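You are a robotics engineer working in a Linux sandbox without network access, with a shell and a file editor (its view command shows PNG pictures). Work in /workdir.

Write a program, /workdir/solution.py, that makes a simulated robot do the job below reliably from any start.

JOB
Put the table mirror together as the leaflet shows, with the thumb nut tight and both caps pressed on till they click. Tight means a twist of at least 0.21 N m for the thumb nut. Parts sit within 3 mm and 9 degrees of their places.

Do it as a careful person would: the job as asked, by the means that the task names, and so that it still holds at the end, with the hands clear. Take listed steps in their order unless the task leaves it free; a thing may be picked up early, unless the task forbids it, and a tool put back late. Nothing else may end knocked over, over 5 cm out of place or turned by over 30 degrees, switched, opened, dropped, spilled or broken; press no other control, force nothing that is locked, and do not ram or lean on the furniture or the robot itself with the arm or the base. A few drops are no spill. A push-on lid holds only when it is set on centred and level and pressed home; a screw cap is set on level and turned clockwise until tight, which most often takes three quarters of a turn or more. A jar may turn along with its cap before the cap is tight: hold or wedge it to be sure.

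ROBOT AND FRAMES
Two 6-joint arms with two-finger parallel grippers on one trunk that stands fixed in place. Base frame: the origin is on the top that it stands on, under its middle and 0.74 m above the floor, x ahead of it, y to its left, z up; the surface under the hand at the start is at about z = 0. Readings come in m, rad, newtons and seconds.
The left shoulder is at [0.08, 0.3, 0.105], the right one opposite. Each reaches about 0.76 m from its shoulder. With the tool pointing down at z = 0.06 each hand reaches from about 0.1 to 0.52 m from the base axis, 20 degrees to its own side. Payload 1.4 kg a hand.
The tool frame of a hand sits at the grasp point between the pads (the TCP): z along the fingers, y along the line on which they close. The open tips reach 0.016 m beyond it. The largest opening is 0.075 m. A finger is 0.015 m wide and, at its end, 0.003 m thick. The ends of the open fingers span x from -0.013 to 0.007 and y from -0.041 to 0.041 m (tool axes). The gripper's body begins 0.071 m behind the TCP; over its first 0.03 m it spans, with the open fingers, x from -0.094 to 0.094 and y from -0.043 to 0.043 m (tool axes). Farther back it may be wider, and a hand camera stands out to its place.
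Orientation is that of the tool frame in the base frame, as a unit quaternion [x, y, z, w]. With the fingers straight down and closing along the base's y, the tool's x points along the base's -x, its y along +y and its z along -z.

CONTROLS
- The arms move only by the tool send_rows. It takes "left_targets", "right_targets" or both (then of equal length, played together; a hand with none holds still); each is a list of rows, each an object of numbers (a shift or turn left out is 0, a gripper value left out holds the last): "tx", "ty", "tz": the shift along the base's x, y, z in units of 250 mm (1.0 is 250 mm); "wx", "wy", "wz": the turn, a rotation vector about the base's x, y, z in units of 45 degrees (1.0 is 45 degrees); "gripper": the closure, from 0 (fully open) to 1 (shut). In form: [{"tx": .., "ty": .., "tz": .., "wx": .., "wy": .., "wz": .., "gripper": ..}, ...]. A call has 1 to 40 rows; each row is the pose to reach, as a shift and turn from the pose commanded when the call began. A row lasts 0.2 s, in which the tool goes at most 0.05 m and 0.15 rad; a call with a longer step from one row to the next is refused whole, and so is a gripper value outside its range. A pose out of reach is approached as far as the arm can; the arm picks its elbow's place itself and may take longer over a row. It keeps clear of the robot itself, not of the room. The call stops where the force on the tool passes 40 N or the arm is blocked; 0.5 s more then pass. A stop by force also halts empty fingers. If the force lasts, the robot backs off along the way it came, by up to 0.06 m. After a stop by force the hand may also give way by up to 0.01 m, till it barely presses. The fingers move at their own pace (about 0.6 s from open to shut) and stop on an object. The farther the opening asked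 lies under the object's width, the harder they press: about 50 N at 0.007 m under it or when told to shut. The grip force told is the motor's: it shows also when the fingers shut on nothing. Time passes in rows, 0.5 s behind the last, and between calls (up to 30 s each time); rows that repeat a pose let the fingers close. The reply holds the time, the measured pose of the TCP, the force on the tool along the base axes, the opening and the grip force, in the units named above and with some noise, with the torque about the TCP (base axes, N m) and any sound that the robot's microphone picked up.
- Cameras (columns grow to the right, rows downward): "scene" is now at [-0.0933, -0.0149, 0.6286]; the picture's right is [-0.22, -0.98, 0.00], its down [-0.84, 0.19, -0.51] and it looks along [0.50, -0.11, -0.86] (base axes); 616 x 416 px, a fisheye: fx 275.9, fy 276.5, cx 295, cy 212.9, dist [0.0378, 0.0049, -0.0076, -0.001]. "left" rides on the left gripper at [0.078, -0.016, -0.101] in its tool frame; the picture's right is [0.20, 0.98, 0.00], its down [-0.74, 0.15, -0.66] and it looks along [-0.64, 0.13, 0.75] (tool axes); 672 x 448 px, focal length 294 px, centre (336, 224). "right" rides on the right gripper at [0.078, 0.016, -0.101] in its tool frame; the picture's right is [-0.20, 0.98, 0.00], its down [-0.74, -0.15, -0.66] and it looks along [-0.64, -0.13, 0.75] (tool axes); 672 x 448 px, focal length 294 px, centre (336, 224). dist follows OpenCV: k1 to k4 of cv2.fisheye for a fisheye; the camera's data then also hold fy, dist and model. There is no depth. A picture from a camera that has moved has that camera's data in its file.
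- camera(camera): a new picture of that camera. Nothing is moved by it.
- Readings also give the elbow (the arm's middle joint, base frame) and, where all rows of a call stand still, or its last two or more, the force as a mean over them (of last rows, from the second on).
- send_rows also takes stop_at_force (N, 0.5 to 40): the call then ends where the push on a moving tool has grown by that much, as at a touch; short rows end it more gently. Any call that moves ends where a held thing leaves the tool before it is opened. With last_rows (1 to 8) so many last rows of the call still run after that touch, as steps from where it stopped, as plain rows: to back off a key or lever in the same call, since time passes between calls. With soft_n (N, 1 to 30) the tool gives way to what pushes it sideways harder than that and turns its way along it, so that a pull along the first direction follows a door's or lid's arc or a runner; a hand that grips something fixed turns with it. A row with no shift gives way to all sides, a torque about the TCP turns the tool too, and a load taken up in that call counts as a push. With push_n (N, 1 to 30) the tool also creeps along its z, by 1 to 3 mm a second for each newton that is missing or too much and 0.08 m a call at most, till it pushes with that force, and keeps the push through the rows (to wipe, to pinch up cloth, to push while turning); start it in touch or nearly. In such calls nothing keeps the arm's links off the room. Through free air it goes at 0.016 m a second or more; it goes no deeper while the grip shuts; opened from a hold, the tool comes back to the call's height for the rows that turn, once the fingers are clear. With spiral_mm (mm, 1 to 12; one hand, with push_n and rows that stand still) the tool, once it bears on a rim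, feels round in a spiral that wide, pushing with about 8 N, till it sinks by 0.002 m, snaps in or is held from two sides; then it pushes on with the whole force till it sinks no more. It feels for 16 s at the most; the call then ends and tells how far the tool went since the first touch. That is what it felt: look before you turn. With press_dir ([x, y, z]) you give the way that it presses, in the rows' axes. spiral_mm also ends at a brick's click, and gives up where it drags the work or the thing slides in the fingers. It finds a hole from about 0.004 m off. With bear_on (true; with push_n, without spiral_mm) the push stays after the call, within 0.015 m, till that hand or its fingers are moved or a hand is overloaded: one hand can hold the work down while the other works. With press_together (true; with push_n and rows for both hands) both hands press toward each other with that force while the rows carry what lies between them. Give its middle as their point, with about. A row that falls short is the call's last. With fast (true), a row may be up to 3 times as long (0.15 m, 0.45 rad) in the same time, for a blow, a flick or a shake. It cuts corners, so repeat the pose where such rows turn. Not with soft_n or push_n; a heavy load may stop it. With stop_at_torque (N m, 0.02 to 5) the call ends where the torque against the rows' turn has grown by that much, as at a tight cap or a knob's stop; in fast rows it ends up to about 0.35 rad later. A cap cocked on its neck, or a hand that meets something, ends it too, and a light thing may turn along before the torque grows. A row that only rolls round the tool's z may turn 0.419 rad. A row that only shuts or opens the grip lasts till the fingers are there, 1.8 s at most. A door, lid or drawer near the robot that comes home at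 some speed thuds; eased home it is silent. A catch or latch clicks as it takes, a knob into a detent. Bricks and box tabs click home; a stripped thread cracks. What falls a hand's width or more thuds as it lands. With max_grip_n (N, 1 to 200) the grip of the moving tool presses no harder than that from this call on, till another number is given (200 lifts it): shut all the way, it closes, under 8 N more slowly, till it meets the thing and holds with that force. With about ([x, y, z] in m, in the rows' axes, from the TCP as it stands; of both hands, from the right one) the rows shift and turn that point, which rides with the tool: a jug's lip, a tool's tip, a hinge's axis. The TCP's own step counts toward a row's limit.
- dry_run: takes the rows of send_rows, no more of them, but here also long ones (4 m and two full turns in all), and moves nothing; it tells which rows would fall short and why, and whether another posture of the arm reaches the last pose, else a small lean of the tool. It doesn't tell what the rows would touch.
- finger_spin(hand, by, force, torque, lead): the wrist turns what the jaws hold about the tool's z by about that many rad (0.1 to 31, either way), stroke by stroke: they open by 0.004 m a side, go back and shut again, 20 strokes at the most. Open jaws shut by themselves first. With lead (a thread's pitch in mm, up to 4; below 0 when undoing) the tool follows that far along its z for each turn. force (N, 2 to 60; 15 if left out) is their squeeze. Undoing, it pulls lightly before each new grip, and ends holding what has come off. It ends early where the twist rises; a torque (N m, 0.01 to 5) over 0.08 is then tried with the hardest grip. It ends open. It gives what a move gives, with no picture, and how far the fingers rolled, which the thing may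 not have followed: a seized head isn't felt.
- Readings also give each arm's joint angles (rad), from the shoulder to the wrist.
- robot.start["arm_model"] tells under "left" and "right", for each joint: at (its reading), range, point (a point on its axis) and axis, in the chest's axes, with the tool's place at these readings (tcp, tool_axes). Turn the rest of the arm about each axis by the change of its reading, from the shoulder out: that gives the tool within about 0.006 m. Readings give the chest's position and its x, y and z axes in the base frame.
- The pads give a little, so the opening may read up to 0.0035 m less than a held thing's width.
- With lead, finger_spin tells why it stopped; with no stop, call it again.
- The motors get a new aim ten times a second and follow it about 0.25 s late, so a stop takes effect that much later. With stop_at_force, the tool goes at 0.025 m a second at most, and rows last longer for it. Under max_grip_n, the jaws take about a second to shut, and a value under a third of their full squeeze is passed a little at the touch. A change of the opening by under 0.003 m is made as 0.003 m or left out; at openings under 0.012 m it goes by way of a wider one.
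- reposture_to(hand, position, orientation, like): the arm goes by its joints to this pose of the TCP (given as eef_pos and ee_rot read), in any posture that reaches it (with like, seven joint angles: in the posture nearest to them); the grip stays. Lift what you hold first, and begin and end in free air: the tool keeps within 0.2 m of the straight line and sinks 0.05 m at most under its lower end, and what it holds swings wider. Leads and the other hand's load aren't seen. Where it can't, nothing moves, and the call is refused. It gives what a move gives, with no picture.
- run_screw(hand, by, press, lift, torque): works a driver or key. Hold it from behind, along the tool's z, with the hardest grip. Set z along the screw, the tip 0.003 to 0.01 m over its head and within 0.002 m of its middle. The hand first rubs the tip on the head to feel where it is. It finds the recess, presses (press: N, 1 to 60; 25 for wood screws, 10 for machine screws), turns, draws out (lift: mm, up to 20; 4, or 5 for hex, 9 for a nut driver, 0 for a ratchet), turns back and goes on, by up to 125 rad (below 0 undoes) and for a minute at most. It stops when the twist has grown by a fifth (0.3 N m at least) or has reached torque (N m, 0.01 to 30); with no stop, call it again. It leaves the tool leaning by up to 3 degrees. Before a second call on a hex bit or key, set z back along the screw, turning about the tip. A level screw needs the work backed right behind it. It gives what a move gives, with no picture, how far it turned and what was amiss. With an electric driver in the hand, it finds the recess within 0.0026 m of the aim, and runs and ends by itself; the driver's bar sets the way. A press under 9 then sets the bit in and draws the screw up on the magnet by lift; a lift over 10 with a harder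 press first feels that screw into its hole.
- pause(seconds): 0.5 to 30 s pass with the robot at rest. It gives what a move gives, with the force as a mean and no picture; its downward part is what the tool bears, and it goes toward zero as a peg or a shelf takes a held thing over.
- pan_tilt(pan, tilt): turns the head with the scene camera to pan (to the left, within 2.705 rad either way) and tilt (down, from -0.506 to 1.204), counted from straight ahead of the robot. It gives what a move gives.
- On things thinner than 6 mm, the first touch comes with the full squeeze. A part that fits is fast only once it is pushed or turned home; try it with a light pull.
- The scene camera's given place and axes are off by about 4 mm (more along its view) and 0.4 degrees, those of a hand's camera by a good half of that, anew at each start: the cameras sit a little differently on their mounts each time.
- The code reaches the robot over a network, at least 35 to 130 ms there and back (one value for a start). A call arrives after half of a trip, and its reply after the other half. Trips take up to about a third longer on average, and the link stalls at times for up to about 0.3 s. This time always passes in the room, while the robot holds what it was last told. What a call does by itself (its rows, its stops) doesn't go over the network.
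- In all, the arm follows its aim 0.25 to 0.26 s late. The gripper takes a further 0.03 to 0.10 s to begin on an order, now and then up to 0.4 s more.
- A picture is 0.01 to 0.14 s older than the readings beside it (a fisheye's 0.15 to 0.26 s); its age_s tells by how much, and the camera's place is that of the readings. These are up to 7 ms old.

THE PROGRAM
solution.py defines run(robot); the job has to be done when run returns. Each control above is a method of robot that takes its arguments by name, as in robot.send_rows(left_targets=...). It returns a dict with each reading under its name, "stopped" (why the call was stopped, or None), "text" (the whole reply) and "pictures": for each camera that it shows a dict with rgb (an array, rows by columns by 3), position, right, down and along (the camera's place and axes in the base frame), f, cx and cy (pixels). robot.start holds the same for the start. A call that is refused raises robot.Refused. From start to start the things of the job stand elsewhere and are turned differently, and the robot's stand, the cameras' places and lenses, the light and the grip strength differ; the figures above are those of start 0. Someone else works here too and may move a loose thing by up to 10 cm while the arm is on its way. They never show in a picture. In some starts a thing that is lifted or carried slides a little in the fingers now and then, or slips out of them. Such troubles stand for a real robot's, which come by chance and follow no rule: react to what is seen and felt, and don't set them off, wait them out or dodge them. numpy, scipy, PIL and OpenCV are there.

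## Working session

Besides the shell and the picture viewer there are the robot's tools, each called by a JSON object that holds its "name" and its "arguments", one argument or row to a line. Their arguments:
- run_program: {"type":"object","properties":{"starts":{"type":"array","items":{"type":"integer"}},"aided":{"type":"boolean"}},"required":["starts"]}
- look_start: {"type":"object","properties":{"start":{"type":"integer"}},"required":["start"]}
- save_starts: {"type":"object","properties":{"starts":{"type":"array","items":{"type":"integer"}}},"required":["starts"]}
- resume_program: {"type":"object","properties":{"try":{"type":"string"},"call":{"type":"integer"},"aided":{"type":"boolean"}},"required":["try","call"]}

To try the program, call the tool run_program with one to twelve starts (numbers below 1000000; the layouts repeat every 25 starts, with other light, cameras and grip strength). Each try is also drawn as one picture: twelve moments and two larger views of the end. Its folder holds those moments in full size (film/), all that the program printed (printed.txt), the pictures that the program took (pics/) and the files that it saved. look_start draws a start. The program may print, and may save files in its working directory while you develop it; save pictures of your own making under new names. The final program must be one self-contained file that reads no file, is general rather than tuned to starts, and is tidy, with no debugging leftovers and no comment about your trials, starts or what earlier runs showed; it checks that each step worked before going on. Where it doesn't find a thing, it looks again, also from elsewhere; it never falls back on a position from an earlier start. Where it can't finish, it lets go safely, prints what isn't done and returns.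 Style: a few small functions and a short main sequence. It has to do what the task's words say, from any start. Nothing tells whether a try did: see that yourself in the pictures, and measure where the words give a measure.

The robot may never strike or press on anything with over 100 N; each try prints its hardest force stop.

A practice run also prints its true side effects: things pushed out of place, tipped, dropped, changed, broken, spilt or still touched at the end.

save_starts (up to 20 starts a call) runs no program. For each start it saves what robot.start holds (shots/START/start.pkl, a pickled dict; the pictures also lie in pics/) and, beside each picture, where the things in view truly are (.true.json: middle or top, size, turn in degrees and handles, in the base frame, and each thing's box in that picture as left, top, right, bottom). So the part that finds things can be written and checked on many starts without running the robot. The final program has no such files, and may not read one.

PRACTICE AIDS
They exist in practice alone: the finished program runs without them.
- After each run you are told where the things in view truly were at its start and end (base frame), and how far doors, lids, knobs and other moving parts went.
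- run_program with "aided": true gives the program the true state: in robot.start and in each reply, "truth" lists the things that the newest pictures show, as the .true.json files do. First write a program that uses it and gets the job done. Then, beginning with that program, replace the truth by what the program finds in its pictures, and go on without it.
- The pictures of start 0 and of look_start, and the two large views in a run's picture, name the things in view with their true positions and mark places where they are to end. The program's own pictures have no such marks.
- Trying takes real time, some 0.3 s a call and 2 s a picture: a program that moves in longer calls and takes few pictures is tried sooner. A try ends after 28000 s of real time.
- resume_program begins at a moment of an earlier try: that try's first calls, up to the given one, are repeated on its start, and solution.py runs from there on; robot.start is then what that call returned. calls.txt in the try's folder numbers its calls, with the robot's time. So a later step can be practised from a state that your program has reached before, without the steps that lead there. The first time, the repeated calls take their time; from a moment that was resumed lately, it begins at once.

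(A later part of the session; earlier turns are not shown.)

```bash
cd /workdir && cat src/g_world.py src/f_hand.py
```

```text
# ---------------------------------------------------------------- the world

LOOSE = ("foot", "crossbar", "column", "cap 1", "cap 2", "nut")
FIXED = ("leaflet", "rack", "holder")
STORED = {"post 1": ("holder", frame([0.033, 0, 0.008])), "post 2": ("holder", frame([-0.033, 0, 0.008])),
          "mirror": ("rack", frame(Z * 0.08))}
WIDTH = {"foot": 10, "column": 25.5, "crossbar": 23, "nut": 29, "post": 16, "mirror": 12.6, "cap": 22.8}
IN_STAND, SEATED = spread([0.6, 0.4, 0.3], [1, 0.6, 0.7]), spread([0.5, 0.5, 1.2], [1.5, 1.5, 2.5])
ON_TABLE = spread([3, 3, 0.1], [0.1, 0.1, 3])
PADS = frame(Z * 8 * MM)
PARK = np.array([0, -0.6, 1.8, 1.33, np.pi / 2, 0])
ABSENT = 0.3  # a thing is gone if less than this share of it shows in its colour


class World:
    """The robot with all that it knows of the room."""

    def __init__(self, robot):
        self.robot, self.belief, self.rng = robot, Belief(), np.random.default_rng(0)
        self.arms = {side: Arm(robot.start, side, self.belief) for side in SIDES}
        self.missing, self.unsure, self.handled, self.done = set(LOOSE + FIXED), set(), set(), set()
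        self.places = [arm.start_tool[:3, 3] for arm in self.arms.values()] + [(-0.08, 0.44, 0), (-0.08, -0.44, 0)]
        self.tints, self.plays, self.last_seen, self.guesses, self.clicked, self.setbacks = {}, {}, {}, [], False, 0
        self.belief.define("head", frame(), spread(0, 0))
        self.belief.define("scene camera", frame(), spread([4, 4, 6], 0.5), "head")
        for name in FIXED + LOOSE:
            self.put(name, frame())
        for name, (stand, pose) in STORED.items():
            self.mount(name, stand, pose)

    def poses(self, *without):
        """Where all things are that have been found, but for these and what rides on them."""
        return {name: self.belief.pose(name) for name in (*FIXED, *LOOSE, *STORED)
                if self.missing.union(without).isdisjoint(self.belief.lineage(name))}

    def riders(self, name):
        """Where the things are that sit on one, as seen from it."""
        return {other: self.belief.relate(name, other)[0] for other in SEATS
                if name in self.belief.lineage(other)[1:] and other not in self.missing}

    def offset(self, name, goal):
        return unframe(inv(goal) @ self.belief.pose(name))

    def load(self, arm):
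        """Points all over what an arm holds, in the tool's frame."""
        return arm.held and np.vstack([carry(self.belief.relate(arm.side, name)[0], shape_of(name).points[::12])
                                       for name in (arm.held, *self.riders(arm.held))])

    def handle(self, name):
        """What a thing is taken by: the foot by the nut, once that is tight."""
        return "nut" if name == "foot" and "nut" in self.done else kind(name)

    def holder(self):
        return next((arm for arm in self.arms.values() if arm.held), None)

    def partner(self, arm):
        return self.arms[SIDES[arm.side == "left"]]

    def put(self, name, pose, sigma=ON_TABLE):
        """Enters a thing as resting on the table."""
        self.belief.define(name, pose, spread(0, 0))
        self.belief.loosen(name, sigma, level(pose))

    def mount(self, name, parent, pose):
        """Enters a thing as sitting on another, with some play."""
        self.plays[name] = IN_STAND if parent in FIXED else SEATED, pose
        self.belief.define(name, pose, self.plays[name][0], parent)

    def lose(self, name):
        self.put(name, self.belief.pose(name))
        self.missing.add(name)
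        self.unsure.discard(name)
        if not any(name in self.belief.lineage(step)[1:] for step in self.done):
            self.done.discard(name)

    def unsettle(self, name, size):
        """Allows for a thing to have slid by about so many millimetres, in the ways that it can."""
        belief, parent, upright = self.belief, self.belief.parent[name], level(self.belief.pose(name))
        if parent in self.arms:
            slide = min(1.5 * size, shape_of(name).height / MM / 3)
            belief.loosen(name, spread([0, 0, slide], [0, 0, 0.7 * size * (name == "foot")]), upright)
            belief.loosen(name, size * spread([0.07, 0.03, 0.07], [0.1, 0.5, 0.1]), inv(belief.value[name]) @ PADS)
        elif parent:
            belief.fade(name, 1 / (1 + size ** 2), *self.plays[name])
            belief.loosen(name, size * spread([0.1, 0.1, 0.4], 0.4) * (size > 5 and name not in self.done))
        else:
            belief.loosen(name, size * spread([1, 1, 0], [0, 0, 1.5]), upright)

    def jostle(self, size):
        """Allows for the foot to have been pushed, and for the posts on it to have shifted in their play."""
        for name in {"foot", "post 1", "post 2"} & self.done:
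            self.unsettle(name, size)

    # ------------------------------------------------------------ seeing

    def view(self, camera, picture=None):
        """Makes a picture ready for measuring, with all that may hide a thing in it."""
        picture = picture or self.robot.camera(camera=camera)["pictures"][camera]
        belief, view = self.belief, View(camera + " camera", picture)
        told = camera_pose(picture)
        if camera == "scene" and norm(unframe(inv(told) @ belief.value["head"])) > 2e-3:
            belief.define("head", told, spread(1, 0.15))
        self.arrange(view)
        if camera not in self.tints:
            table = np.mgrid[0.1:0.55:0.01, -0.35:0.35:0.01, 0:1].reshape(3, -1).T
            table = carry(inv(view.pose), table)
            self.tints[camera] = np.percentile(read(view.warmth, view.project(table[view.visible(table)])), 30)
        view.warmth -= self.tints[camera]
        return view

    def arrange(self, view, posture=None):
        """Tells a view where everything is; with a posture, as its own arm would see it from there."""
        own = self.arms.get(kind(view.camera))
        view.pose = self.belief.pose(view.camera) if posture is None else own.tool_at(posture) @ own.mount
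        back = inv(view.pose)
        view.things = {name: back @ pose for name, pose in {**self.poses(), "stand": frame()}.items()}
        view.balls = np.c_[carry(back, MAST[:, :3]), MAST[:, 3]]
        for side, arm in self.arms.items():
            angles = posture if arm is own and posture is not None else arm.angles()
            tool = view.things["palm " + side] = back @ arm.tool_at(angles)
            for k, flip in enumerate((np.eye(4), np.diag([1.0, -1, 1, 1]))):
                view.things[f"finger {side} {k}"] = tool @ flip @ frame(Y * arm.opening / 2)
            middles, radii = arm.balls(angles)
            view.balls = np.r_[view.balls, np.c_[carry(back, middles), radii][:14 if arm is own else None]]

    def recall(self, view, saved):
        self.belief.value, self.belief.cov = dict(saved[0]), saved[1].copy()
        self.arrange(view)

    def astray(self, camera):
        """About how far off a camera's sight lines may be, in radians."""
        return np.sqrt(np.diag(self.belief.doubt("scene camera", camera)) @ [16, 16, 4, 1, 1, 0.3])

    def regain(self, view, base, names):
        """Roughly lays the things that ride on a frame onto the picture, all as one."""
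        believed, doubt = self.belief.relate(view.camera, base)[0], self.belief.doubt(view.camera, base)
        pose, _, information = view.align({name: view.things[name] for name in names}, believed, doubt)
        if information is not None:
            self.belief.settle(view.camera, base, pose, information)
            self.arrange(view)

    def fit(self, view, name):
        """The best fit of a thing near where it is believed to be, or None if it is hardly in sight."""
        believed, doubt = self.belief.relate(view.camera, name)[0], self.belief.doubt(view.camera, name)
        swing = np.sqrt(doubt[5, 5])
        fits = [view.fit(name, believed, doubt, believed @ spin(k * swing))
                for k in ((0, -1, 1) if swing > 6 * DEG else (0,))]
        return max(filter(None, fits), key=lambda fit: fit.share, default=None)

    def seek(self, view, name, near):
        """Looks for a clearly better fit, as if the arm had flexed and the thing had slid by more and more."""
        before, lineage = self.belief.saved(), set(self.belief.lineage(name))
        for size in (3, 9, 20):
            for side in {kind(view.camera)} & set(SIDES) - lineage:
                self.belief.loosen(side, FLEX)
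            for other in lineage & {name, *LOOSE, *STORED}:
                self.unsettle(other, size if other == name else min(size, 5))
            if size > 3 and self.riders(name) and self.belief.parent[name] is None:
                self.regain(view, name, [name, *self.riders(name)])
            fit = self.fit(view, name) or near
            gain = 0.08 + 10 * shape_of(name).height * norm((fit.pose - near.pose)[:3, 2])  # more for a new lean
            if (fit.share > max(near.share + gain, 0.62 + 3 / fit.count) and fit.count > 0.6 * near.count
                    and (size == 3 or view.presence(name, fit.pose) > 0.45)):
                return fit
            self.recall(view, before)
        return near

    def measure(self, view, name, needed=False):
        """Fits one thing. Gives whether it was found, or None where too little of it should show."""
        fit = self.fit(view, name)
        if fit and fit.share < 0.78 and fit.count > (25 if needed else 70 if self.belief.parent[name] is None else np.inf):
            fit = self.seek(view, name, fit)
        view.fits[name] = fit
        if fit and fit.share > 0.62 + 3 / fit.count:
            self.belief.settle(view.camera, name, fit.pose, fit.information)
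            self.arrange(view)
            return True
        return False if fit and fit.count > 25 else None

    def measure_all(self, view, needed=()):
        """Measures the things that are near enough, the most telling first. The fitted mirror swings too freely."""
        distance = {name: norm(view.things[name][:3, 3]) for name in self.poses("leaflet", *self.done & {"mirror"})}
        standing = [name for name in distance if self.belief.parent[name] not in self.arms]
        names = [name for name in distance if distance[name] < max(0.4, 1.6 * view.pose[2, 3])]
        names.sort(key=lambda name: -len(shape_of(name).paint) / distance[name] ** 2)
        before, astray = self.belief.saved(), standing and self.astray(view.camera) > 0.025
        if astray:
            self.regain(view, "scene camera", standing)
        seen = {name: self.measure(view, name, name in needed) for name in names}
        if astray and not any(map(seen.get, standing)):
            self.recall(view, before)
            return {name: self.measure(view, name, True) for name in names if name in needed}
        return {name: self.measure(view, name) if astray and found is False else found for name, found in seen.items()}

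    def look(self, arm, *needed):
        """Measures with a hand's camera, and makes sure that the needed things are still there."""
        view = self.view(arm.side)
        seen = self.measure_all(view, needed)
        for name in needed:
            loose = seen.get(name) is False and name not in FIXED and self.belief.parent[name] is None
            amiss = loose and (view.fits[name].share < 0.45 or view.presence(name) < 0.85)
            if not seen.get(name) and name != arm.held and (amiss or view.presence(name) < ABSENT):
                self.unsure |= set(self.belief.lineage(name)) & {name, "foot"}
                raise Trouble(f"the {name} is not where it should be")

    # ------------------------------------------------------------ moving

    def take(self, reply):
        """Takes in the readings of a reply."""
        self.clicked |= bool(re.search(r"heard:.*(snap|click)", reply["text"]))
        for side, arm in self.arms.items():
            tool = arm.forward(np.array(reply[side + "_joint angles"])[arm.used])
            tool[:3, 3] = reply[side + "_eef_pos"]
            arm.moved(arm.inverse(tool))
            arm.opening = reply[side + "_grip_width"]
        return reply

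    def command(self, arm, rows, **options):
        """Sends rows to one arm, and makes sure that it still has what it held."""
        reply = self.take(self.robot.send_rows(**{arm.side + "_targets": rows}, **options))
        if reply["stopped"] or "push_n" in options:
            arm.heading, arm.pressed = np.zeros(6), np.zeros(6)
        if arm.held and arm.opening < 0.4 * WIDTH[kind(arm.held)] * MM:
            name, arm.held = arm.held, None
            self.last_seen[name] = self.belief.pose(name)[:3, 3]
            self.lose(name)
            raise Trouble(f"the {name} has slipped out of the fingers")
        if reply["stopped"] and not options or "would meet" in reply["text"]:
            arm.snags.append(arm.angles())
            raise Trouble(f"the {arm.side} arm was stopped")
        return reply

    def grip(self, arm, opening):
        self.command(arm, [{"gripper": closure(opening)}] * 3)

    def send(self, arm, aims, opening, options):
        """Sends rows through these poses, the first of which is the one now commanded."""
        poses = [aims[0]]
        for aim in aims[1:]:
            poses += list(line(poses[-1], aim, 0.045))
        poses += poses[-1:] * 2
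        for first in range(0, len(poses) - 1, 40):
            origin, rows = poses[first], []
            for pose in poses[first + 1:first + 41]:
                row = np.r_[(pose - origin)[:3, 3] / 0.25, unframe(pose @ inv(origin))[3:] / (45 * DEG)]
                rows.append(dict(zip(("tx", "ty", "tz", "wx", "wy", "wz"), row.tolist())))
            if opening is not None:
                rows[0]["gripper"] = closure(opening)
            reply = self.command(arm, rows, **options)
            if reply["stopped"]:
                break
        return reply

    def follow(self, arm, path, opening=None, press=False, **options):
        """Leads an arm through true joint angles, aiming ahead of each joint by its friction."""
        anchor = arm.angles() + arm.pressed
        path, headings = np.r_[[anchor], path], [arm.heading]
        for angles in path[1:]:
            turned = (abs(angles - anchor) > 5e-4) | ((angles - anchor) * headings[-1] > 0)
            headings.append(np.where(turned, np.sign(angles - anchor), headings[-1]))
            anchor = np.where(turned, angles, anchor)
        slack = self.belief.value[arm.side + " slack"]
        aims = path - arm.bend(path) + slack * (arm.slack - headings) + arm.friction(path) * headings
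        reply = self.send(arm, arm.forward(np.clip(aims, *(arm.limits + [0.004, -0.004]).T)), opening, options)
        arm.slack = np.where(abs(np.diff(path, axis=0)).sum(0) > 0.02, headings[-1], arm.slack)
        if not reply["stopped"]:
            if not (press or arm.pressed.any()) and abs(path - path[0]).max() < 0.2:
                overshoot = (arm.angles() - path[-1]) * headings[-1] * (headings[-1] * arm.heading < 0)
                arm.drag *= 1 - np.clip(0.2 * overshoot / arm.friction(path[-1]), -0.2, 0.2)
            arm.heading, arm.pressed = headings[-1], (path[-1] - arm.angles()) * press
        return reply

    def glide(self, arm, goal, pace=0.015, **options):
        """Moves the tool straight to a true pose."""
        path = arm.solve(line(arm.tool_at(arm.angles() + arm.pressed), goal, pace))
        if arm.room_to_move(path).min() < 0.01:
            raise Trouble(f"the {arm.side} arm is at the end of its reach")
        return self.follow(arm, path, **options)

    def rise(self, arm, height):
        """Lifts the tool straight up, or draws it back along itself where it can go no higher."""
        tool = self.belief.pose(arm.side)
        goals = frame(Z * height) @ tool, tool @ frame(-Z * height)
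        self.glide(arm, goals[int(arm.room_to_move(arm.solve(goals[0])) < 0.02)])

    def back_off(self, arm):
        """Goes a little way back toward where the arm last stood free, or up if it stands there."""
        way = arm.refuge - arm.angles()
        if norm(way * REACH) < 0.01:
            return self.rise(arm, 0.02)
        self.follow(arm, [arm.angles() + way * min(1, 0.03 / norm(way * REACH))])

    def travel(self, arm, goal, opening=None):
        """Takes an arm round all obstacles to these joint angles."""
        room, widths = Room(self, self.poses(arm.held)), list({arm.opening, opening or arm.opening})
        for margin in (14, 9, 5, 5, 5):
            stops = room.route(arm, goal, widths, self.load(arm), margin * MM)
            if stops:
                break
            if margin == 5:
                self.back_off(arm)
        else:
            raise Trouble(f"no free way for the {arm.side} arm")
        path = []
        for a, b in zip(stops, stops[1:]):
            path += list(np.linspace(a, b, int(norm((b - a) * REACH) / 0.03) + 2)[1:]) + [b]
        if arm.held:
            self.unsettle(arm.held, 3)
        self.follow(arm, path, opening)
        arm.refuge = goal

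    def approach(self, arm, goal, opening=None):
        """The same, with the other arm out of the way."""
        self.park(self.partner(arm))
        self.travel(arm, goal, opening)

    def park(self, *arms):
        for arm in arms or self.arms.values():
            if norm(arm.angles() - PARK) > 0.1:
                if not arm.held and arm.opening < 0.032:
                    self.grip(arm, arm.opening + 0.02)
                self.travel(arm, PARK, None if arm.held else OPEN)


def between(stops, count):
    """Evenly spaced points from each stop to the next."""
    return np.vstack([np.linspace(a, b, count) for a, b in zip(stops, stops[1:])])


# Balls (middle and radius) that cover the gripper behind its fingers, and the mast of the head.
PALM = np.array([(x, y, -85, 17) for x in (-80, -55, -30, -5) for y in (-27, -9, 9, 27)]
                + [(-44, 0, -115, 36), (-44, 0, -145, 36), (15, 0, -112, 20), (45, 0, -116, 20)]) * MM
# The robot keeps its body clear of the fingers as if they were fully open.
SPREAD = np.array([(x, y * sign, z) for x, y, z in ((-94, 64, -88), (-42, 64, -88), (10, 64, -88), (-64, 60, -50), (7, 60, -50),
                                                    (-15, 44, -10), (0, 40, 14)) for sign in (-1, 1)]) * MM
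MAST = np.linspace((0, 0, 0, 0.048), (-0.08, 0, 0.4, 0.03), 12)
FINGER_POINTS = np.vstack([between(np.r_[loop, loop[:1]], 2 + int(np.ptp(loop[:, 0]) / 12))
                           for loop in between(FINGER_LOOPS, 3).reshape(-1, 4, 3)[1::2]]) * MM
TIP = FINGER_LOOPS[:2, :2].reshape(-1, 3) * MM
PLAY, FLEX = spread(0.4, 0.08), spread(1.5, 0.1)  # how far the tool strays from its reckoned pose: always, and at times
REACH = np.array([0.4, 0.4, 0.35, 0.25, 0.2, 0.12])  # about how far a turn of each joint moves the hand


def closure(opening):
    return float(np.clip(1 - opening / OPEN, 0, 1))


class Arm(Linkage):
    """One arm with its gripper. q are its readings; angles are what the joints truly have."""

    def __init__(self, start, side, belief):
        super().__init__(start, side)
        self.side, self.belief, self.held, self.snags = side, belief, None, []
        self.q, self.opening = self.inverse(self.start_tool), start[side + "_grip_width"]
        self.heading, self.slack, self.pressed, self.refuge = np.zeros(6), np.zeros(6), np.zeros(6), self.q
        picture = start["pictures"][side]
        self.mount = inv(self.start_tool) @ camera_pose(picture)
        belief.arms[side] = self
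        belief.define(side + " base", frame(), spread(0, 0))
        belief.loosen(side + " base", spread(3, [0.7, 1.2, 0.7]), frame(self.pivots[0]))
        belief.define(side + " offset", np.zeros(6), np.array([15, 15, 18, 60, 50, 50]) * 1e-3)
        belief.define(side + " sag", np.array([0, 0.8, 2.5, 6, 9, 1]) * 1e-3, np.array([0.1, 1, 1, 3, 3, 1]) * 1e-3)
        belief.define(side + " slack", -np.array([2.5, 0.8, 0.5, 0.5, 1, 1]) * 1e-3, np.r_[1.5, [0.7] * 5] * 1e-3)
        belief.define(side, frame(), PLAY, side + " base")
        belief.define(side + " camera", self.mount, spread(2, 0.3), side)
        belief.define("hand " + side, frame(), spread(0.15, 0.1), side)

    def terms(self, q):
        return (self.side + " offset", 1), (self.side + " sag", self.gravity(q)), (self.side + " slack", self.slack)

    def bend(self, q):
        """True joint angles less the readings."""
        return sum(self.belief.value[term] * factor for term, factor in self.terms(q))

    def angles(self):
        return self.q + self.bend(self.q)

    def tool_at(self, angles):
        return self.belief.value[self.side + " base"] @ self.forward(angles) @ self.belief.value[self.side]

    def solve(self, tool):
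        return self.inverse(inv(self.belief.value[self.side + " base"]) @ tool @ inv(self.belief.value[self.side]))

    def room_to_move(self, angles):
        return self.leeway(angles - self.bend(self.q))

    def moved(self, q):
        """Takes in new readings."""
        change, self.q = q - self.q, q
        self.slack = np.clip(self.slack + change / np.maximum(-self.belief.value[self.side + " slack"], 1e-3), -1, 1)
        self.belief.fade(self.side, np.exp(-min(norm(change), 0.01) * 8 - norm(change) * 3), PLAY)

    def balls(self, angles):
        """Middles and radii of balls over base and upper arm (8), forearm (8), wrist, palm and camera."""
        links, share = self.links(angles), np.eye(6)
        limbs = np.r_[share[:1], between(share[1:4], 7), share[4:5]] @ carry(links, self.pivots[:, None])[..., 0, :]
        motor = carry(links[..., 3, :, :], self.pivots[4:5] + 0.07 * X)
        hand = np.r_[PALM, np.c_[carry(self.mount, square(9, 9, -12) * MM), [14 * MM] * 4]]
        middles = np.concatenate([limbs, motor, carry(self.tool_at(angles), hand[:, :3])], -2)
        return middles, np.r_[[0.05] * 8, [0.042] * 8, 0.035, hand[:, 3]]
```

```bash
cd /workdir && cat dev.py && cat lg.sh && ls runs | tail -40 | tr '\n' ' ' && cat res.py X.py
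```

```text
import pickle,time,threading,os,sys,gzip
np.set_printoptions(precision=2,suppress=True,linewidth=170)
def truth_objs(truth):
    out={}; posts=[]; cnt={}
    for t in truth:
        n=t['name'].split()[-1]; c=np.array(t['centre'],float); R=Z*t['yaw']*DEG
        if n!='mirror': c[2]=0.008 if n=='post' else 0
        else: c[2]=0.080; out['rack']=frame([c[0],c[1],0],R)
        if n=='post': posts.append(c); Rp=R
        if n in('post','cap'): cnt[n]=cnt.get(n,0)+1; n=f'{n} {cnt[n]}'
        out[n]=frame(c,R)
    if len(posts)==2: out['holder']=frame([*np.mean(posts,0)[:2],0],Rp)
    return out
def overlay(view,names=None,sc=2,extra={}):
    im=cv2.resize(view.rgb.astype(np.uint8),None,fx=sc,fy=sc,interpolation=cv2.INTER_CUBIC)
    for n,T in {**view.things,**extra}.items():
        if n.split()[0] in('palm','finger','stand') or (names and n not in names): continue
        P,N,rim=view.outline(n,T)[:3]
        for u,r in zip(view.project(carry(T,P)),rim):
            x,y=((u+0.5)*sc-0.5).round().astype(int); cv2.rectangle(im,(x,y),(x+(sc>2),y+(sc>2)),(0,255,0) if r else (255,0,255),-1)
    return im
def from_truth(w,things,noise=None):
    for n,T in truth_objs(things).items():
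        if n in STORED: continue
        sy=shape_of(n).symmetry; w.put(n,T,spread([3,3,0.1],[0.1,0.1,{12:10,4:30}.get(sy,3)])); w.missing.discard(n); w.places.append(T[:3,3])
T00=time.time(); W=[]; WALL=collections.Counter(); SAVE=[False]
def watchdog(sec):
    def bye(): print('WATCHDOG',flush=True); os._exit(1)
    t=threading.Timer(sec,bye); t.daemon=True; t.start()
def six(x): return '['+' '.join(f'{v:.1f}' for v in x*np.r_[[1e3]*3,[1/DEG]*3])+']'
import builtins
def print(*a,**k):
    if SAVE[0]:
        with open('log.txt','a') as o: builtins.print(*a,file=o)
    t=' '.join(map(str,a))
    if not SAVE[0] or re.match(r'not done|the mirror is|WATCH|.\d+. (end|TROUBLE|REFUSED)',t): builtins.print(re.sub(r'@.*|{.*','',t)[:90] if SAVE[0] else t,flush=True)
def say(*a): print(f'[{Proxy.n}]',*[six(x) if isinstance(x,np.ndarray) and x.shape==(6,) else x for x in a],flush=True)
def log(*a):
    if W: flush(W[0])
    say(*a)
class Proxy:
    n=0; pics=0; truth=None
    def __init__(s,robot): s.r=robot; s.start=robot.start; s.Refused=robot.Refused
    def __getattr__(s,k):
        f=getattr(s.r,k)
        def g(**kw):
            t0=time.time(); Proxy.n+=1
            try: o=f(**kw)
            except s.Refused as e: log('REFUSED',str(e)[:300]); raise
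            WALL[k]+=time.time()-t0; WALL['n '+k]+=1
            if k=='camera': Proxy.truth=o.get('truth'); Proxy.pics+=1
            else: s.last=o
            t=o.get('text','')
            if k not in('camera','dry_run'):
                extra=[l for l in t.split('\n') if l and not re.match(r'(t|left_.*|right_.*|chest.*|head.*|truth.*):',l) and 'joints allow' not in l and 'stops so far' not in l]
                if o.get('stopped') or extra: log(k,'STOP' if o.get('stopped') else '',' | '.join(extra)[:400])
            return o
        return g
def state(w):
    b=w.belief
    return dict(n=Proxy.n,b=(b.value,b.parent,b.rows,b.cov),w={k:v for k,v in w.__dict__.items() if k not in('robot','belief','arms','last_view','extra','grip')},arms={s:{k:v for k,v in a.__dict__.items() if k!='belief'} for s,a in w.arms.items()})
def checkpoint(w,label,**extra):
    if SAVE[0]: pickle.dump({**state(w),**extra},gzip.open(f'ck_{Proxy.n:03d}.pkl','wb',1)); log('CHECKPOINT',label,f'{time.time()-T00:.0f}s')
def rebuild(d,robot=None):
    w=World.__new__(World); w.__dict__.update(d['w']); w.robot=robot; b=w.belief=Belief(); b.value,b.parent,b.rows,b.cov=d['b']; w.arms={}
    for s,v in d['arms'].items(): a=Arm.__new__(Arm); a.__dict__.update(v); a.belief=b; w.arms[s]=b.arms[s]=a; a.__dict__.setdefault('snags',[]); a.__dict__.setdefault('refuge',a.q)
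    w.__dict__.setdefault('guesses',[]); w.__dict__.setdefault('last_seen',{})
    w.extra=d; return w
def restore(robot,path):
    d=pickle.load(gzip.open(path)); w=rebuild(d,robot); Proxy.n=d['n']
    if robot:
        q=[a.q for a in w.arms.values()]
        if 'left_eef_pos' in robot.start: w.take(robot.start)
        log('restored',[((a.q-x)*1e3).round().tolist() for a,x in zip(w.arms.values(),q)])
    return w
def wrap(owner,name):
    def deco(f):
        old=owner[name] if isinstance(owner,dict) else getattr(owner,name)
        g=lambda *a,**k:f(old,*a,**k)
        owner.__setitem__(name,g) if isinstance(owner,dict) else setattr(owner,name,g)
    return deco
G=globals(); FITS=[]
def short(n): return n[:3]+(n[-1] if ' ' in n else '')
@wrap(World,'seek')
def _(f,w,view,name,near):
    r=f(w,view,name,near)
    if r is not near: view.near=f'{near.share*99:.0f}>{norm((r.pose-near.pose)[:3,3])*1e3:.0f}mm>'
    return r
@wrap(World,'measure')
def _(f,w,view,name,*a):
    view.near=None; r=f(w,view,name,*a); fit=view.fits[name]
    if r is not None: view.notes=getattr(view,'notes',[])+[f"{'' if r else '!'}{short(name)} {view.near or ''}{fit.share*99:.0f}/{fit.count:.0f}"+('' if r or name not in view.things else f' p{view.presence(name):.1f}')]
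    return r
def truth_error(w,name,truth):
    if name not in w.poses() or name in FIXED: return ''
    P=w.belief.pose(name); pts=shape_of(name).points; c=carry(P,(pts.min(0)+pts.max(0))[None]/2)[0]
    ts=[t for t in truth if t['name'].split()[-1]==kind(name)]
    if not ts: return ''
    t=min(ts,key=lambda t:norm(t['centre']-c)); e=(c-t['centre'])*1e3; arc=360/shape_of(name).symmetry
    dy=(np.degrees(np.arctan2(P[1,0],P[0,0]))-t['yaw']+arc/2)%arc-arc/2
    return f"{short(name)}({e[0]:.0f},{e[1]:.0f},{e[2]:.0f} y{dy:.0f} t{np.degrees(np.arccos(min(P[2,2],1))):.0f}/{t['tilt']})"
def flush(w):
    v=w.__dict__.pop('last_view',None)
    if v is not None:
        e=' '.join(filter(None,[truth_error(w,n,v.truth) for n in getattr(v,'needed',[])])) if v.truth else ''
        print(f'[{v.n}] look',v.camera[0],' '.join(getattr(v,'notes',[])),'|',e,flush=True)
@wrap(World,'view')
def _(f,w,*a):
    flush(w); v=w.last_view=f(w,*a); v.n=Proxy.n; v.truth=Proxy.truth; W[:]=[w]
    if SAVE[0]:
        with open('looks.pkl','ab') as o: pickle.dump({**state(w),'camera':a[0],'pic':Proxy.pics,'truth':Proxy.truth},o)
    return v
@wrap(World,'look')
def _(f,w,arm,*needed):
    try: return f(w,arm,*needed)
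    finally:
        if hasattr(w,'last_view'): w.last_view.needed=list(dict.fromkeys(needed)); flush(w)
@wrap(G,'best_guess')
def _(f,w,view,name):
    s,T=f(w,view,name)
    if s>0.4: say('guess',view.camera[0],name,round(s,2),'' if T is None else f'{T[:2,3]} up{T[2,2]:.0f}')
    return s,T
@wrap(G,'search')
def _(f,w):
    checkpoint(w,next((s for s in STEPS if s not in w.done),'')); return f(w)
@wrap(G,'steer')
def _(f,w,arm,mover,goal,*a):
    n=Proxy.n; f(w,arm,mover,goal,*a); log('steered',mover,w.offset(mover,goal()),Proxy.n-n,'calls')
@wrap(G,'lower')
def _(f,w,arm,goal,way,lag):
    f(w,arm,goal,way,lag); log('lowered',arm.held,w.offset(arm.held,goal))
@wrap(G,'choices')
def _(f,w,name,costs):
    for arm,k in f(w,name,costs): log('choice',arm.side,k,f'{costs[SIDES.index(arm.side),k]:.1f}'); yield arm,k
@wrap(G,'seize')
def _(f,w,arm,name):
    g=w.grip
    def grip(a,o):
        g(a,o)
        if o==0 and not -4<a.opening/MM-WIDTH[w.handle(name)]<5: log('shut at',a.opening*1e3)
    w.grip=grip
    try: f(w,arm,name)
    finally: del w.grip
@wrap(World,'back_off')
def _(f,w,arm):
    log('NO ROUTE, rising'); return f(w,arm)
@wrap(G,'reach_for')
def _(f,w,arm,name,holds):
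    w.hold=h=f(w,arm,name,holds); log('at',name,f'pitch {np.degrees(np.arcsin(-h[2,0])):.0f} roll {np.degrees(np.arcsin(h[2,1])):.0f} up {h[2,2]:.1f}'); return h
@wrap(G,'pick')
def _(f,w,name,costs):
    arm=f(w,name,costs); log('in hand',name,unframe(w.belief.value[name]@w.hold),f'w{arm.opening*1e3:.1f}'); return arm
@wrap(G,'release')
def _(f,w,arm,parent,pose):
    name=arm.held; f(w,arm,parent,pose); log('released',name,parent,w.offset(name,pose))
@wrap(G,'choose_site')
def _(f,w,steps):
    t=time.process_time(); s=f(w,steps); log('site','none' if s is None else 'stay' if np.allclose(s,w.belief.pose('foot')) else unframe(s),len(steps),f'{time.process_time()-t:.0f}s',' '.join(EFF[:1]+sorted(EFF,key=float)[:1])); EFF.clear(); return s
EFF=[]
@wrap(G,'site_effort')
def _(f,*a):
    c=f(*a); EFF.append(f'{c:.1f}'); return c
@wrap(G,'halfway')
def _(f,w,*a):
    s=f(w,*a); log('halfway',unframe(s[0]),unframe(s[1])); return s
@wrap(G,'let_go_of_nut')
def _(f,w,arm,start):
    y=f(w,arm,start); log('stroke',f'{(y-start)/DEG:.0f}',f"z{w.offset('nut',seat(w,'nut'))[2]*1e3:.1f}",'M',*MOM); MOM.clear(); return y
MOM=[]
@wrap(G,'swivel')
def _(f,w,arm,start,end,*a,**k):
    r=f(w,arm,start,end,*a,**k)
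    if end<start: MOM.append(r[arm.side+'_moment'][2])
    return r
@wrap(Trouble,'__init__')
def _(f,s,*a):
    import traceback; f(s,*a); log('TROUBLE',*a,'@','>'.join(x.name for x in traceback.extract_stack() if x.name not in('_','<lambda>','<module>'))[-90:])
@wrap(G,'run')
def _(f,robot):
    watchdog(2400); SAVE[0]=True; f(Proxy(robot)); log('end',f'{time.time()-T00:.0f}s cpu {time.process_time():.0f}',{k:round(v) for k,v in WALL.items()})
#!/bin/sh
# lg.sh RUN from to : log lines by call number (repeats of "out of reach" folded, at most 90 lines)
awk -v a=$2 -v b=$3 '{ if (match($0,/^\[[0-9]+\]/)) n=substr($0,2,RLENGTH-2)+0; if (n>=a && n<=b && $0 !~ /^setback|CHECKPOINT/) { r=($0 ~ /out of reach, appr/); if (!(r && seen++>2)) print } }' $(ls runs/$1/log.txt 2>/dev/null || echo runs/$1/printed.txt) | sed 's/@ .*assemble>/@ /; s/hand out of reach, approached as far as the arm can//' | cut -c1-${4:-170} | head -${5:-90}
029_start220 030_start225 030_start226 030_start228 030_start235 030_start238 030_start241 030_start242 030_start243 030_start246 030_start247 030_start248 030_start249 031_start246 032_start246 033_start251 033_start254 033_start256 033_start257 033_start258 033_start259 033_start260 033_start262 033_start264 033_start266 033_start267 033_start271 034_start275 034_start277 034_start278 034_start280 034_start286 034_start288 034_start289 034_start290 034_start293 034_start296 034_start297 034_start298 035_start289 import json,glob
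from PIL import Image
def pic_file(f):
    j=json.load(open(f[:-4]+'.json')); j['rgb']=np.array(Image.open(f).convert('RGB')); return j
def resume(robot,run,n):
    with open(f'/workdir/runs/{run}/looks.pkl','rb') as f:
        while True:
            d=pickle.load(f)
            if d['n']==n: break
    P=Proxy(robot); w=rebuild(d,P); Proxy.n=n; W[:]=[w]
    P.start={'pictures':{c:pic_file(f'/workdir/runs/{run}/pics/000_{c}.png') for c in('left','right','scene')}}
    return w,d['camera']
def side_posture(world,arm,point,across):
    room,rng,options=Room(world,world.poses()),world.rng,[]
    aims=point-arm.pivots[0]
    angles=rng.uniform([-0.9,-0.9,0.4,-1.0,0.9,-1.6],[0.9,1,2.4,0.3,2.2,1.6],(6000,6))
    angles[:,0]+=np.arctan2(aims[1],aims[0])*arm.axes[0,2]; angles[:,3]+=np.pi-angles[:,1]-angles[:,2]
    p=carry(inv(arm.tool_at(angles)@arm.mount),point[None])[:,0]; cam=(arm.tool_at(angles)@arm.mount)[:,:3,3]
    d=norm(p,axis=1); ok=(d>0.12)&(d<0.3)&(p[:,2]>0.75*d)
    angles,cam,d=angles[ok],cam[ok],d[ok]
    score=norm(np.cross((point-cam)/d[:,None],across),axis=1)/d
    view=View(arm.side+' camera',world.robot.start['pictures'][arm.side])
    free=room.free(arm,angles,0.02,OPEN)
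    for k in np.argsort(-score*free)[:60]:
        world.arrange(view,angles[k])
        if free[k]: options.append((score[k]*view.visible(carry(inv(view.pose),point+ring(0.014,0.004,8))).mean(),k))
    s,k=max(options); say('side posture',s,d[k],cam[k],angles[k],len(options)); return angles[k]
exec(open('/workdir/res.py').read())
def report(w,tag):
    s=seat(w,'mirror'); c=w.belief.pose('crossbar'); m=turned_like(w.belief.pose('mirror'),c,'mirror')
    pts=[carry(inv(c)@w.belief.pose(p),Z[None]*0.102)[0]*1e3 for p in('post 1','post 2')]+list(carry(inv(c)@m,np.array([X,-X])*0.08)*1e3)
    say(tag,'tops',pts[0],pts[1],'tabs',pts[2],pts[3])
    for t in Proxy.truth or []:
        if t['name'].split()[-1] in('post','mirror','crossbar'): say('    ',t['name'],t['centre'],t['yaw'],t['tilt'])
def run(robot):
    watchdog(600); w,cam=resume(robot,'034_start289',369); arm=w.arms['right']; o=w.arms['left']
    w.look(arm,'foot','crossbar','mirror'); report(w,'own')
    goal=turned_like(seat(w,'mirror'),w.belief.pose('mirror'),'mirror')
    c=w.belief.pose('crossbar'); top=carry(w.belief.pose('post 2'),Z[None]*0.105)[0]
    w.travel(o,side_posture(w,o,top,c[:3,0]),OPEN)
    w.look(o); report(w,'side')
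    w.look(o); report(w,'side')
    lower(w,arm,goal,22*MM,5*MM)
    w.jostle(3); w.unsettle('mirror',3)
    w.look(o); report(w,'side')
    w.look(arm); report(w,'own')
```

```bash
cd /workdir && cat src/h_plan.py
```

```text
# ---------------------------------------------------------------- planning

def behind_leaflet(world, points):
    """Where the wall may be: just behind the leaflet, but no nearer than the hands were at the start."""
    leaflet = world.belief.pose("leaflet")
    hands = [carry(inv(leaflet) @ arm.start_tool, SPREAD)[:, 1].max() - 0.01 for arm in world.arms.values()]
    return ((points[..., :2] - leaflet[:2, 3]) @ leaflet[:2, 1] > max(0.115, *hands)) & ("leaflet" not in world.missing)


def from_shoulders(world, points):
    """How far points are from the upright axis of the nearer arm."""
    return np.min([norm(points[..., :2] - arm.pivots[0, :2], axis=-1) for arm in world.arms.values()], 0)


class Room:
    """Height map of what stands on the table, grown cell by cell so that balls can be looked up."""

    CELL, CORNER, SIZE = 2.5 * MM, np.array([-0.35, -0.8]), (540, 640)

    def __init__(self, world, poses):
        self.world = world
        heights = self.walls(world) * np.int16(1000)
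        for name, pose in {**poses, "stand": frame()}.items():
            points = carry(pose, shape_of(name).points)
            np.maximum.at(heights, self.cells(points), (points[:, 2] / MM).astype(np.int16))
        maps, kernels = [heights], [cv2.getStructuringElement(k, (3, 3)) for k in (cv2.MORPH_CROSS, cv2.MORPH_RECT)]
        for k in range(28):
            maps.append(cv2.dilate(maps[-1], kernels[k % 2]))
        self.maps = np.array(maps)

    @classmethod
    def cells(cls, points):
        cells = np.clip(np.round((points[..., :2] - cls.CORNER) / cls.CELL), 0, np.array(cls.SIZE) - 1).astype(int)
        return cells[..., 0], cells[..., 1]

    @classmethod
    def walls(cls, world):
        """Bars the space behind the leaflet, and all that is not near a place where a thing has been."""
        outside = np.ones(cls.SIZE, np.uint8)
        cv2.fillConvexPoly(outside, cv2.convexHull(np.int32(np.c_[cls.cells(np.array(world.places))[::-1]])), 0)
        grid = np.moveaxis(np.indices(cls.SIZE), 0, -1) * cls.CELL + cls.CORNER
        return (cv2.distanceTransform(outside, cv2.DIST_L2, 5) * cls.CELL > 0.15) | behind_leaflet(world, grid)

    def above(self, points, radii):
        """Height of balls over what is under or beside them."""
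        growth = np.clip(np.ceil(radii / self.CELL - 0.01), 0, len(self.maps) - 1).astype(int)
        return points[..., 2] - self.maps[(growth, *self.cells(points))] * MM

    def free(self, arm, angles, margin, opening, load=None, other=None):
        """Which postures keep this margin to the room, and are clear of the robot itself."""
        margin = np.reshape(margin, (-1, 1))
        points = [(FINGER_POINTS + Y * width / 2) * [1, sign, 1] for width in np.ravel(opening) for sign in (-1, 1)]
        tools, (middles, radii) = arm.tool_at(angles), arm.balls(angles)
        points = carry(tools, np.vstack(points + ([] if load is None else [load])))
        free = (self.above(points, margin) > margin - 2 * MM).all(1)
        for wide, deep in ((0.6, 1), (0.85, 0.8), (1, 0.53)):
            free &= (self.above(middles[:, 4:], wide * (radii[4:] + margin)) > deep * (radii[4:] + margin)).all(1)
        partner = self.world.partner(arm)
        fixed = np.r_[np.column_stack(partner.balls(partner.angles() if other is None else other)), MAST]
        fixed[:-len(MAST), 3] += np.where(np.arange(len(fixed) - len(MAST)) < 8, 0.012, 0.028)
        points = np.hstack([carry(tools, SPREAD), points[:, ::12]])
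        middles, radii = np.hstack([middles, points]), np.r_[radii, np.full(points.shape[1], 0.005)]
        gaps = cdist(middles.reshape(-1, 3), fixed[:, :3]) - fixed[:, 3]
        free &= (gaps.min(1).reshape(len(angles), -1) > radii + 0.012 + margin).all(1)
        own = norm(middles[:, 16:, None] - middles[:, None, :6], axis=-1).min(2) - radii[0] - radii[16:]
        return free & (own > 0.002).all(1) & (arm.room_to_move(angles) > 0.035)

    def route(self, arm, goal, opening, load, margin):
        """Joint waypoints from the arm's posture to the goal, or None. Trees grow from both ends till they meet."""
        ends, rng = np.array([arm.angles(), goal]), self.world.rng

        def advance(start, end):
            angles = np.linspace(start, end, int(norm((end - start) * REACH) / 0.008) + 2)
            away = cdist(angles * REACH, ends * REACH).min(1)
            free = self.free(arm, angles, np.clip(0.2 * away, 2 * MM, margin), opening, load) | (away < 8 * MM)
            return angles[np.argmin(np.r_[free[1:], False])]

        def grow(tree, target):
            branch = tree[cdist([branch[-1] * REACH for branch in tree], [target * REACH]).argmin()]
            tree.append(branch + [advance(branch[-1], target)])
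            return tree[-1]

        def shortened(stops):
            kept = [0]
            while kept[-1] < len(stops) - 1:
                kept.append(next((k for k in range(len(stops) - 1, kept[-1] + 1, -1)
                                  if np.allclose(advance(stops[kept[-1]], stops[k]), stops[k])), kept[-1] + 1))
            return [stops[k] for k in kept]

        trees, target = [[[end]] for end in ends], goal
        for k in range(200):
            near, far = trees[k % 2], trees[1 - k % 2]
            out = grow(near, target)
            back = grow(far, out[-1])
            if np.allclose(out[-1], back[-1]):
                return shortened((out + back[-2::-1])[::-1 if k % 2 else 1])
            target = far[rng.integers(len(far))][-1] + rng.normal(size=6) * rng.uniform(0.05, 0.3)
        return None


def grasps(name, height, yaws, pitches, x=0, back=0):
    """Tool poses in a part's frame, by style and by the part's symmetry; x and height are the pads'."""
    return [turns(name) @ frame(np.array([x, 0, height]) * MM, Z * yaw * DEG) @ spin(np.pi - pitch * DEG, Y)
            @ frame(-Z * (8 + back) * MM) for yaw in yaws for pitch in pitches]


def askew(styles):
    """The same grasps with the pads at a slant, for tight corners. The part swings square as they close."""
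    slanted = [(style, spin(yaw * DEG) @ style @ PADS @ frame(-Z * abs(roll) / 3 * MM, X * roll * DEG) @ inv(PADS))
               for style in styles for roll in (-18, -9, 0, 9, 18) for yaw in range(-24, 25, 8)]
    return [new for old, new in slanted if old[0, :, 1] @ new[0, :, 1] > np.cos(18.5 * DEG)]


# The grasps in which a part can be fitted, and those that only serve to bring it nearer or to right it.
FITTING = {
    "foot": grasps("foot", 50, range(0, 180, 20), (0, 20, 35)),
    "column": grasps("column", 33, [15], (0, 15, 30, 45)),
    "crossbar": grasps("crossbar", 9.5, [0], (0, 12, -15)) + grasps("crossbar", 11, [0], (24, 36, -30)),
    "nut": grasps("nut", 11, [15], [0]),
    "post": grasps("post", 42, [0, 90], (0, 15, 25, 35, 45, -20, -35)),
    "mirror": grasps("mirror", 0, [0], (0, 15, 25, 35, 45, -20, -35), back=8)
    + grasps("mirror", 0, [0], (25, 40, 55, -30), back=35),
    "cap": grasps("cap", 12, [0], (15, 22, 30, -20, -32)) + grasps("cap", 13, [0], (38, 45)),
}
STEEP = [sign * pitch for pitch in (50, 70, 90, 140, 160, 180) for sign in (1, -1)]
MAKESHIFT = {
    "foot": [],
    "column": grasps("column", 30, [15], STEEP[:6], back=3) + askew(grasps("column", 33, [15], (45, -40))),
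    "crossbar": grasps("crossbar", 18, range(0, 360, 90), (0, 20, 40), x=80) + grasps("crossbar", 18, [90], STEEP, 80, 3),
    "nut": grasps("nut", 11, [15], [20]) + grasps("nut", 6, [15], STEEP, back=3)
    + askew(grasps("nut", 12.5, [15], (30, 43, -30, -40))),
    "post": grasps("post", 48, [0, 90], STEEP[:6], back=3),
    "mirror": [],
    "cap": grasps("cap", 10, [0], STEEP + [115, -115], back=3)
    + askew(grasps("cap", 13, [0], (32, 45, -35)) + grasps("cap", 10, [0], (55, 90, 125, -55, -90, -125, 145, -145), back=4)),
}
GRASPS = {name: np.array(FITTING[name] + MAKESHIFT[name]) for name in FITTING}
# How a part can rest on the table: tipped by so many degrees toward a direction; and how much further
# it may be tipped when it is let go.
RESTS = {"foot": ([(0, 0)], 0), "column": ([(0, 15), (90, 15)], 10), "crossbar": ([(0, 90), (90, 90), (180, 90)], 15),
         "nut": ([(0, 15), (90, 15), (180, 15)], 15), "post": ([(0, 0), (90, 0), (90, 90)], 4), "mirror": ([], 0),
         "cap": ([(0, 0), (90, 0), (180, 0)], 15)}
# The steps in the leaflet's order: what the part sits on, its seat there (x, z), and its way into the seat.
SEATS = {"column": ("foot", 0, 16, 71), "crossbar": ("foot", 0, 66, 21), "nut": ("foot", 0, 75.7, 11.3),
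         "post 1": ("crossbar", 80, 9.7, 22), "post 2": ("crossbar", -80, 9.7, 22), "mirror": ("crossbar", 0, 95.5, 22),
         "cap 1": ("post 1", 0, 94, 8), "cap 2": ("post 2", 0, 94, 8)}
STEPS = ("foot", *SEATS)
DEPTH = {"holder": 18, "rack": 12}
REST = {"nut": 7.7 * MM, "cap": 1 * MM}  # how far over its seat a part rests till it is turned or pressed
HOVER = 10 * MM
EASY = 3  # the usual effort of a step
RELAY = 3  # the effort of setting a part down on the way and taking it anew
BLIND = 9  # the effort of working on a cap with the mirror between it and the camera


def seat_on_parent(step):
    """The x axes of the posts and caps point toward the mirror."""
    _, x, z, _ = SEATS[step]
    return frame(np.array([x, 0, z]) * MM, Z * np.pi * (x > 0))


def seat_on_foot(world, step):
    if step == "foot" or step in world.done:
        return world.belief.relate("foot", step)[0]
    return seat_on_foot(world, SEATS[step][0]) @ seat_on_parent(step)


def seat(world, step):
    """Where a part belongs now. The mirror goes between the tops of the posts, however these lean."""
    if step == "mirror":
        a, b = ((world.belief.pose(post) @ frame(Z * 0.102))[:3, 3] for post in ("post 1", "post 2"))
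        return frame((a + b) / 2 - Z * 0.0162, Z * np.arctan2(a[1] - b[1], a[0] - b[0]))
    return world.belief.pose(SEATS[step][0]) @ seat_on_parent(step)


def lift_for(world, name):
    """How far a part must rise to be clear of what it stands on or in."""
    parent = world.belief.parent[name]
    return (0 if parent is None else DEPTH.get(parent) or SEATS[name][3]) * MM + HOVER


def gape(name):
    """How far the fingers open beside a part, or beside the nut on the foot."""
    return (WIDTH["nut" if name == "foot" else kind(name)] + 20) * MM


def styles_of(world, name):
    """The grasps for a part as it is now."""
    if world.handle(name) == kind(name):
        return GRASPS[kind(name)]
    return world.belief.value["nut"] @ GRASPS["nut"][0].reshape(2, -1, 4, 4).swapaxes(0, 1)


def effort(arm, name, poses, holds, lift, room=None):
    """How awkward it is to hold a part at these poses and straight above; infinite where it can't be."""
    tools = poses @ holds
    costs, slant = np.full(tools.shape[:-2], np.inf), abs(tools[..., 2, 1])
    tips = (tools[..., 2, :3] @ TIP.T).min(-1) + tools[..., 2, 3] - slant * gape(name) / 2
    fine = (tools[..., 2, 2] < -0.5) & (slant < 0.4) & (tips > 1.4 * MM)
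    if not fine.any():
        return costs
    tools = tools[fine]
    low, high = arm.solve(tools), arm.solve(frame(Z * lift) @ tools)
    leeway = np.minimum(arm.room_to_move(low), arm.room_to_move(high))
    cost = np.where(leeway > 0.05, 0.08 / np.clip(leeway - 0.03, 0.01, 0.4), np.inf)
    cost += np.interp(norm(tools[:, :2, 3] - arm.pivots[0, :2], axis=-1), [0.1, 0.19, 0.8], [2, 0.3, 1.2])
    cost += 1.5 * (1 + tools[:, 2, 2]) + 0.3 * (tools[:, 2, 0] > 0.1) + 2 * abs(tools[:, 2, 1])
    cost += sum(3 * np.exp(-(norm(low - snag, axis=-1) / 0.4) ** 2) for snag in arm.snags)
    for angles, margin, penalty in ((low, 0, np.inf), (high, 0, np.inf), (low, 3 * MM, 1)):
        live = np.isfinite(cost)
        if room and live.any():
            free = room.free(arm, angles[live], margin, (WIDTH[kind(name)] * MM, gape(name)), other=PARK)
            cost[live] += np.where(free, 0, penalty)
    costs[fine] = cost
    return costs + BLIND * (kind(name) == "cap") * (poses[..., 2, 3] > 0.1) * (holds[..., 0, 0] > 0.5)


def efforts(world, name, poses, lift, room=None, seating=False, thorough=False):
    """Effort of holding a part at these poses, by arm and style of grasp. A cap is seated across the mirror."""
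    styles, count = styles_of(world, name)[:, ::1 + (seating and kind(name) == "cap")], len(FITTING[kind(name)])
    costs = np.full(poses.shape[:-2] + (2, len(styles)), np.inf)
    for group in (slice(count), slice(count, count if seating else None)):
        if thorough or np.isinf(costs).all():
            costs[..., group] = np.stack([effort(arm, name, poses[..., None, None, :, :], styles[group], lift, room).min(-1)
                                          for arm in world.arms.values()], -2)
    costs[..., count:] += 1
    return costs + 2 * RELAY * np.maximum(0, np.arccos(np.clip(-styles[:, 0, 2, 2], -1, 1)) - 1)


def seat_efforts(world, step, seats, room=None):
    return efforts(world, step, seats, SEATS[step][3] * MM + HOVER, room, seating=True)


def pick_efforts(world, name, poses, thorough=False):
    """The same for taking a part from among things at these poses."""
    room = Room(world, {other: pose for other, pose in poses.items() if name not in world.belief.lineage(other)})
    return efforts(world, name, poses[name], lift_for(world, name), room, thorough=thorough)


def least(costs):
    return costs.min((-1, -2))


def step_effort(step, picks, seats):
    """Effort of a whole step. Posts and mirror can't be set down on the way."""
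    direct = least(picks + seats)
    return direct if step in STORED else np.minimum(direct, least(picks) + least(seats) + RELAY)


def spots(world, name, room, yaws, rest=np.eye(4)):
    """Places on a grid at which a part would rest on free table."""
    places = np.mgrid[0.1:0.5:0.02, -0.36:0.37:0.02, 0:1].reshape(3, -1).T
    places = frame(places[:, None], np.outer(yaws, Z) * DEG).reshape(-1, 4, 4)
    points = carry(places @ rest, shape_of(name).hull) * [1, 1, 0]
    points = np.concatenate([points * share + places[:, None, :3, 3] * (1 - share) for share in (1, 0.6, 0.2)], 1)
    return places[((from_shoulders(world, points) > 0.11) & (room.above(points, np.array(0.015)) >= 0)).all(1)]


def site_effort(world, site, steps, picks):
    """Effort of these steps with the foot at a site, undoing them in thought from the last to the first."""
    start = world.poses()
    poses = {**start, **{step: site @ seat_on_foot(world, step) for step in STEPS[:STEPS.index(steps[-1]) + 1]}}
    room, total = Room(world, poses), 0
    if not all(room.free(arm, PARK[None], 15 * MM, OPEN, other=PARK) for arm in world.arms.values()):
        return np.inf
    for step in reversed(steps):
        if np.isfinite(total):
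            place, poses[step] = poses[step], start[step]
            seats = seat_efforts(world, step, place, Room(world, poses))
            total += step_effort(step, pick_efforts(world, step, poses), seats)
    if np.isfinite(total) and not np.allclose(site[:2, 3], start["foot"][:2, 3]):
        total += least(picks["foot"] + pick_efforts(world, "foot", poses))
    return total


def choose_site(world, steps):
    """Where the foot should stand so that these steps are within easy reach, or None if no place suits."""
    picks = {name: pick_efforts(world, name, {**world.poses("foot", *steps[:k]), name: world.belief.pose(name)})
             for k, name in enumerate(steps)}
    picks["foot"] = pick_efforts(world, "foot", world.poses())
    here = world.belief.pose("foot") @ turns("foot")[:1 if world.riders("foot") else 2]
    if world.done and site_effort(world, here[0], steps, picks) < EASY * len(steps):
        return here[0]
    sites = np.r_[here, spots(world, "foot", Room(world, world.poses("foot")), range(0, 360, 15))]
    costs = -1.0 * (np.arange(len(sites)) < len(here))
    for step in sorted(steps, key=lambda step: step not in STORED):
        live = np.isfinite(costs)
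        if live.any():
            seats = seat_efforts(world, step, sites[live] @ seat_on_foot(world, step))
            costs[live] += step_effort(step, picks[step], seats)
    tried = [(np.inf, -1)]
    while np.isfinite(costs.min()) and len(tried) < 80 and np.isfinite([cost for cost, _ in tried]).sum() < 6:
        k = costs.argmin()
        tried.append((site_effort(world, sites[k], steps, picks), k))
        costs[norm((sites - sites[k])[:, :2] @ [0.06, 0, 0, 1], axis=1) < 0.03] += 0.5
        costs[k] = np.inf
    cost, k = min(tried)
    return sites[k] if np.isfinite(cost) else None
```

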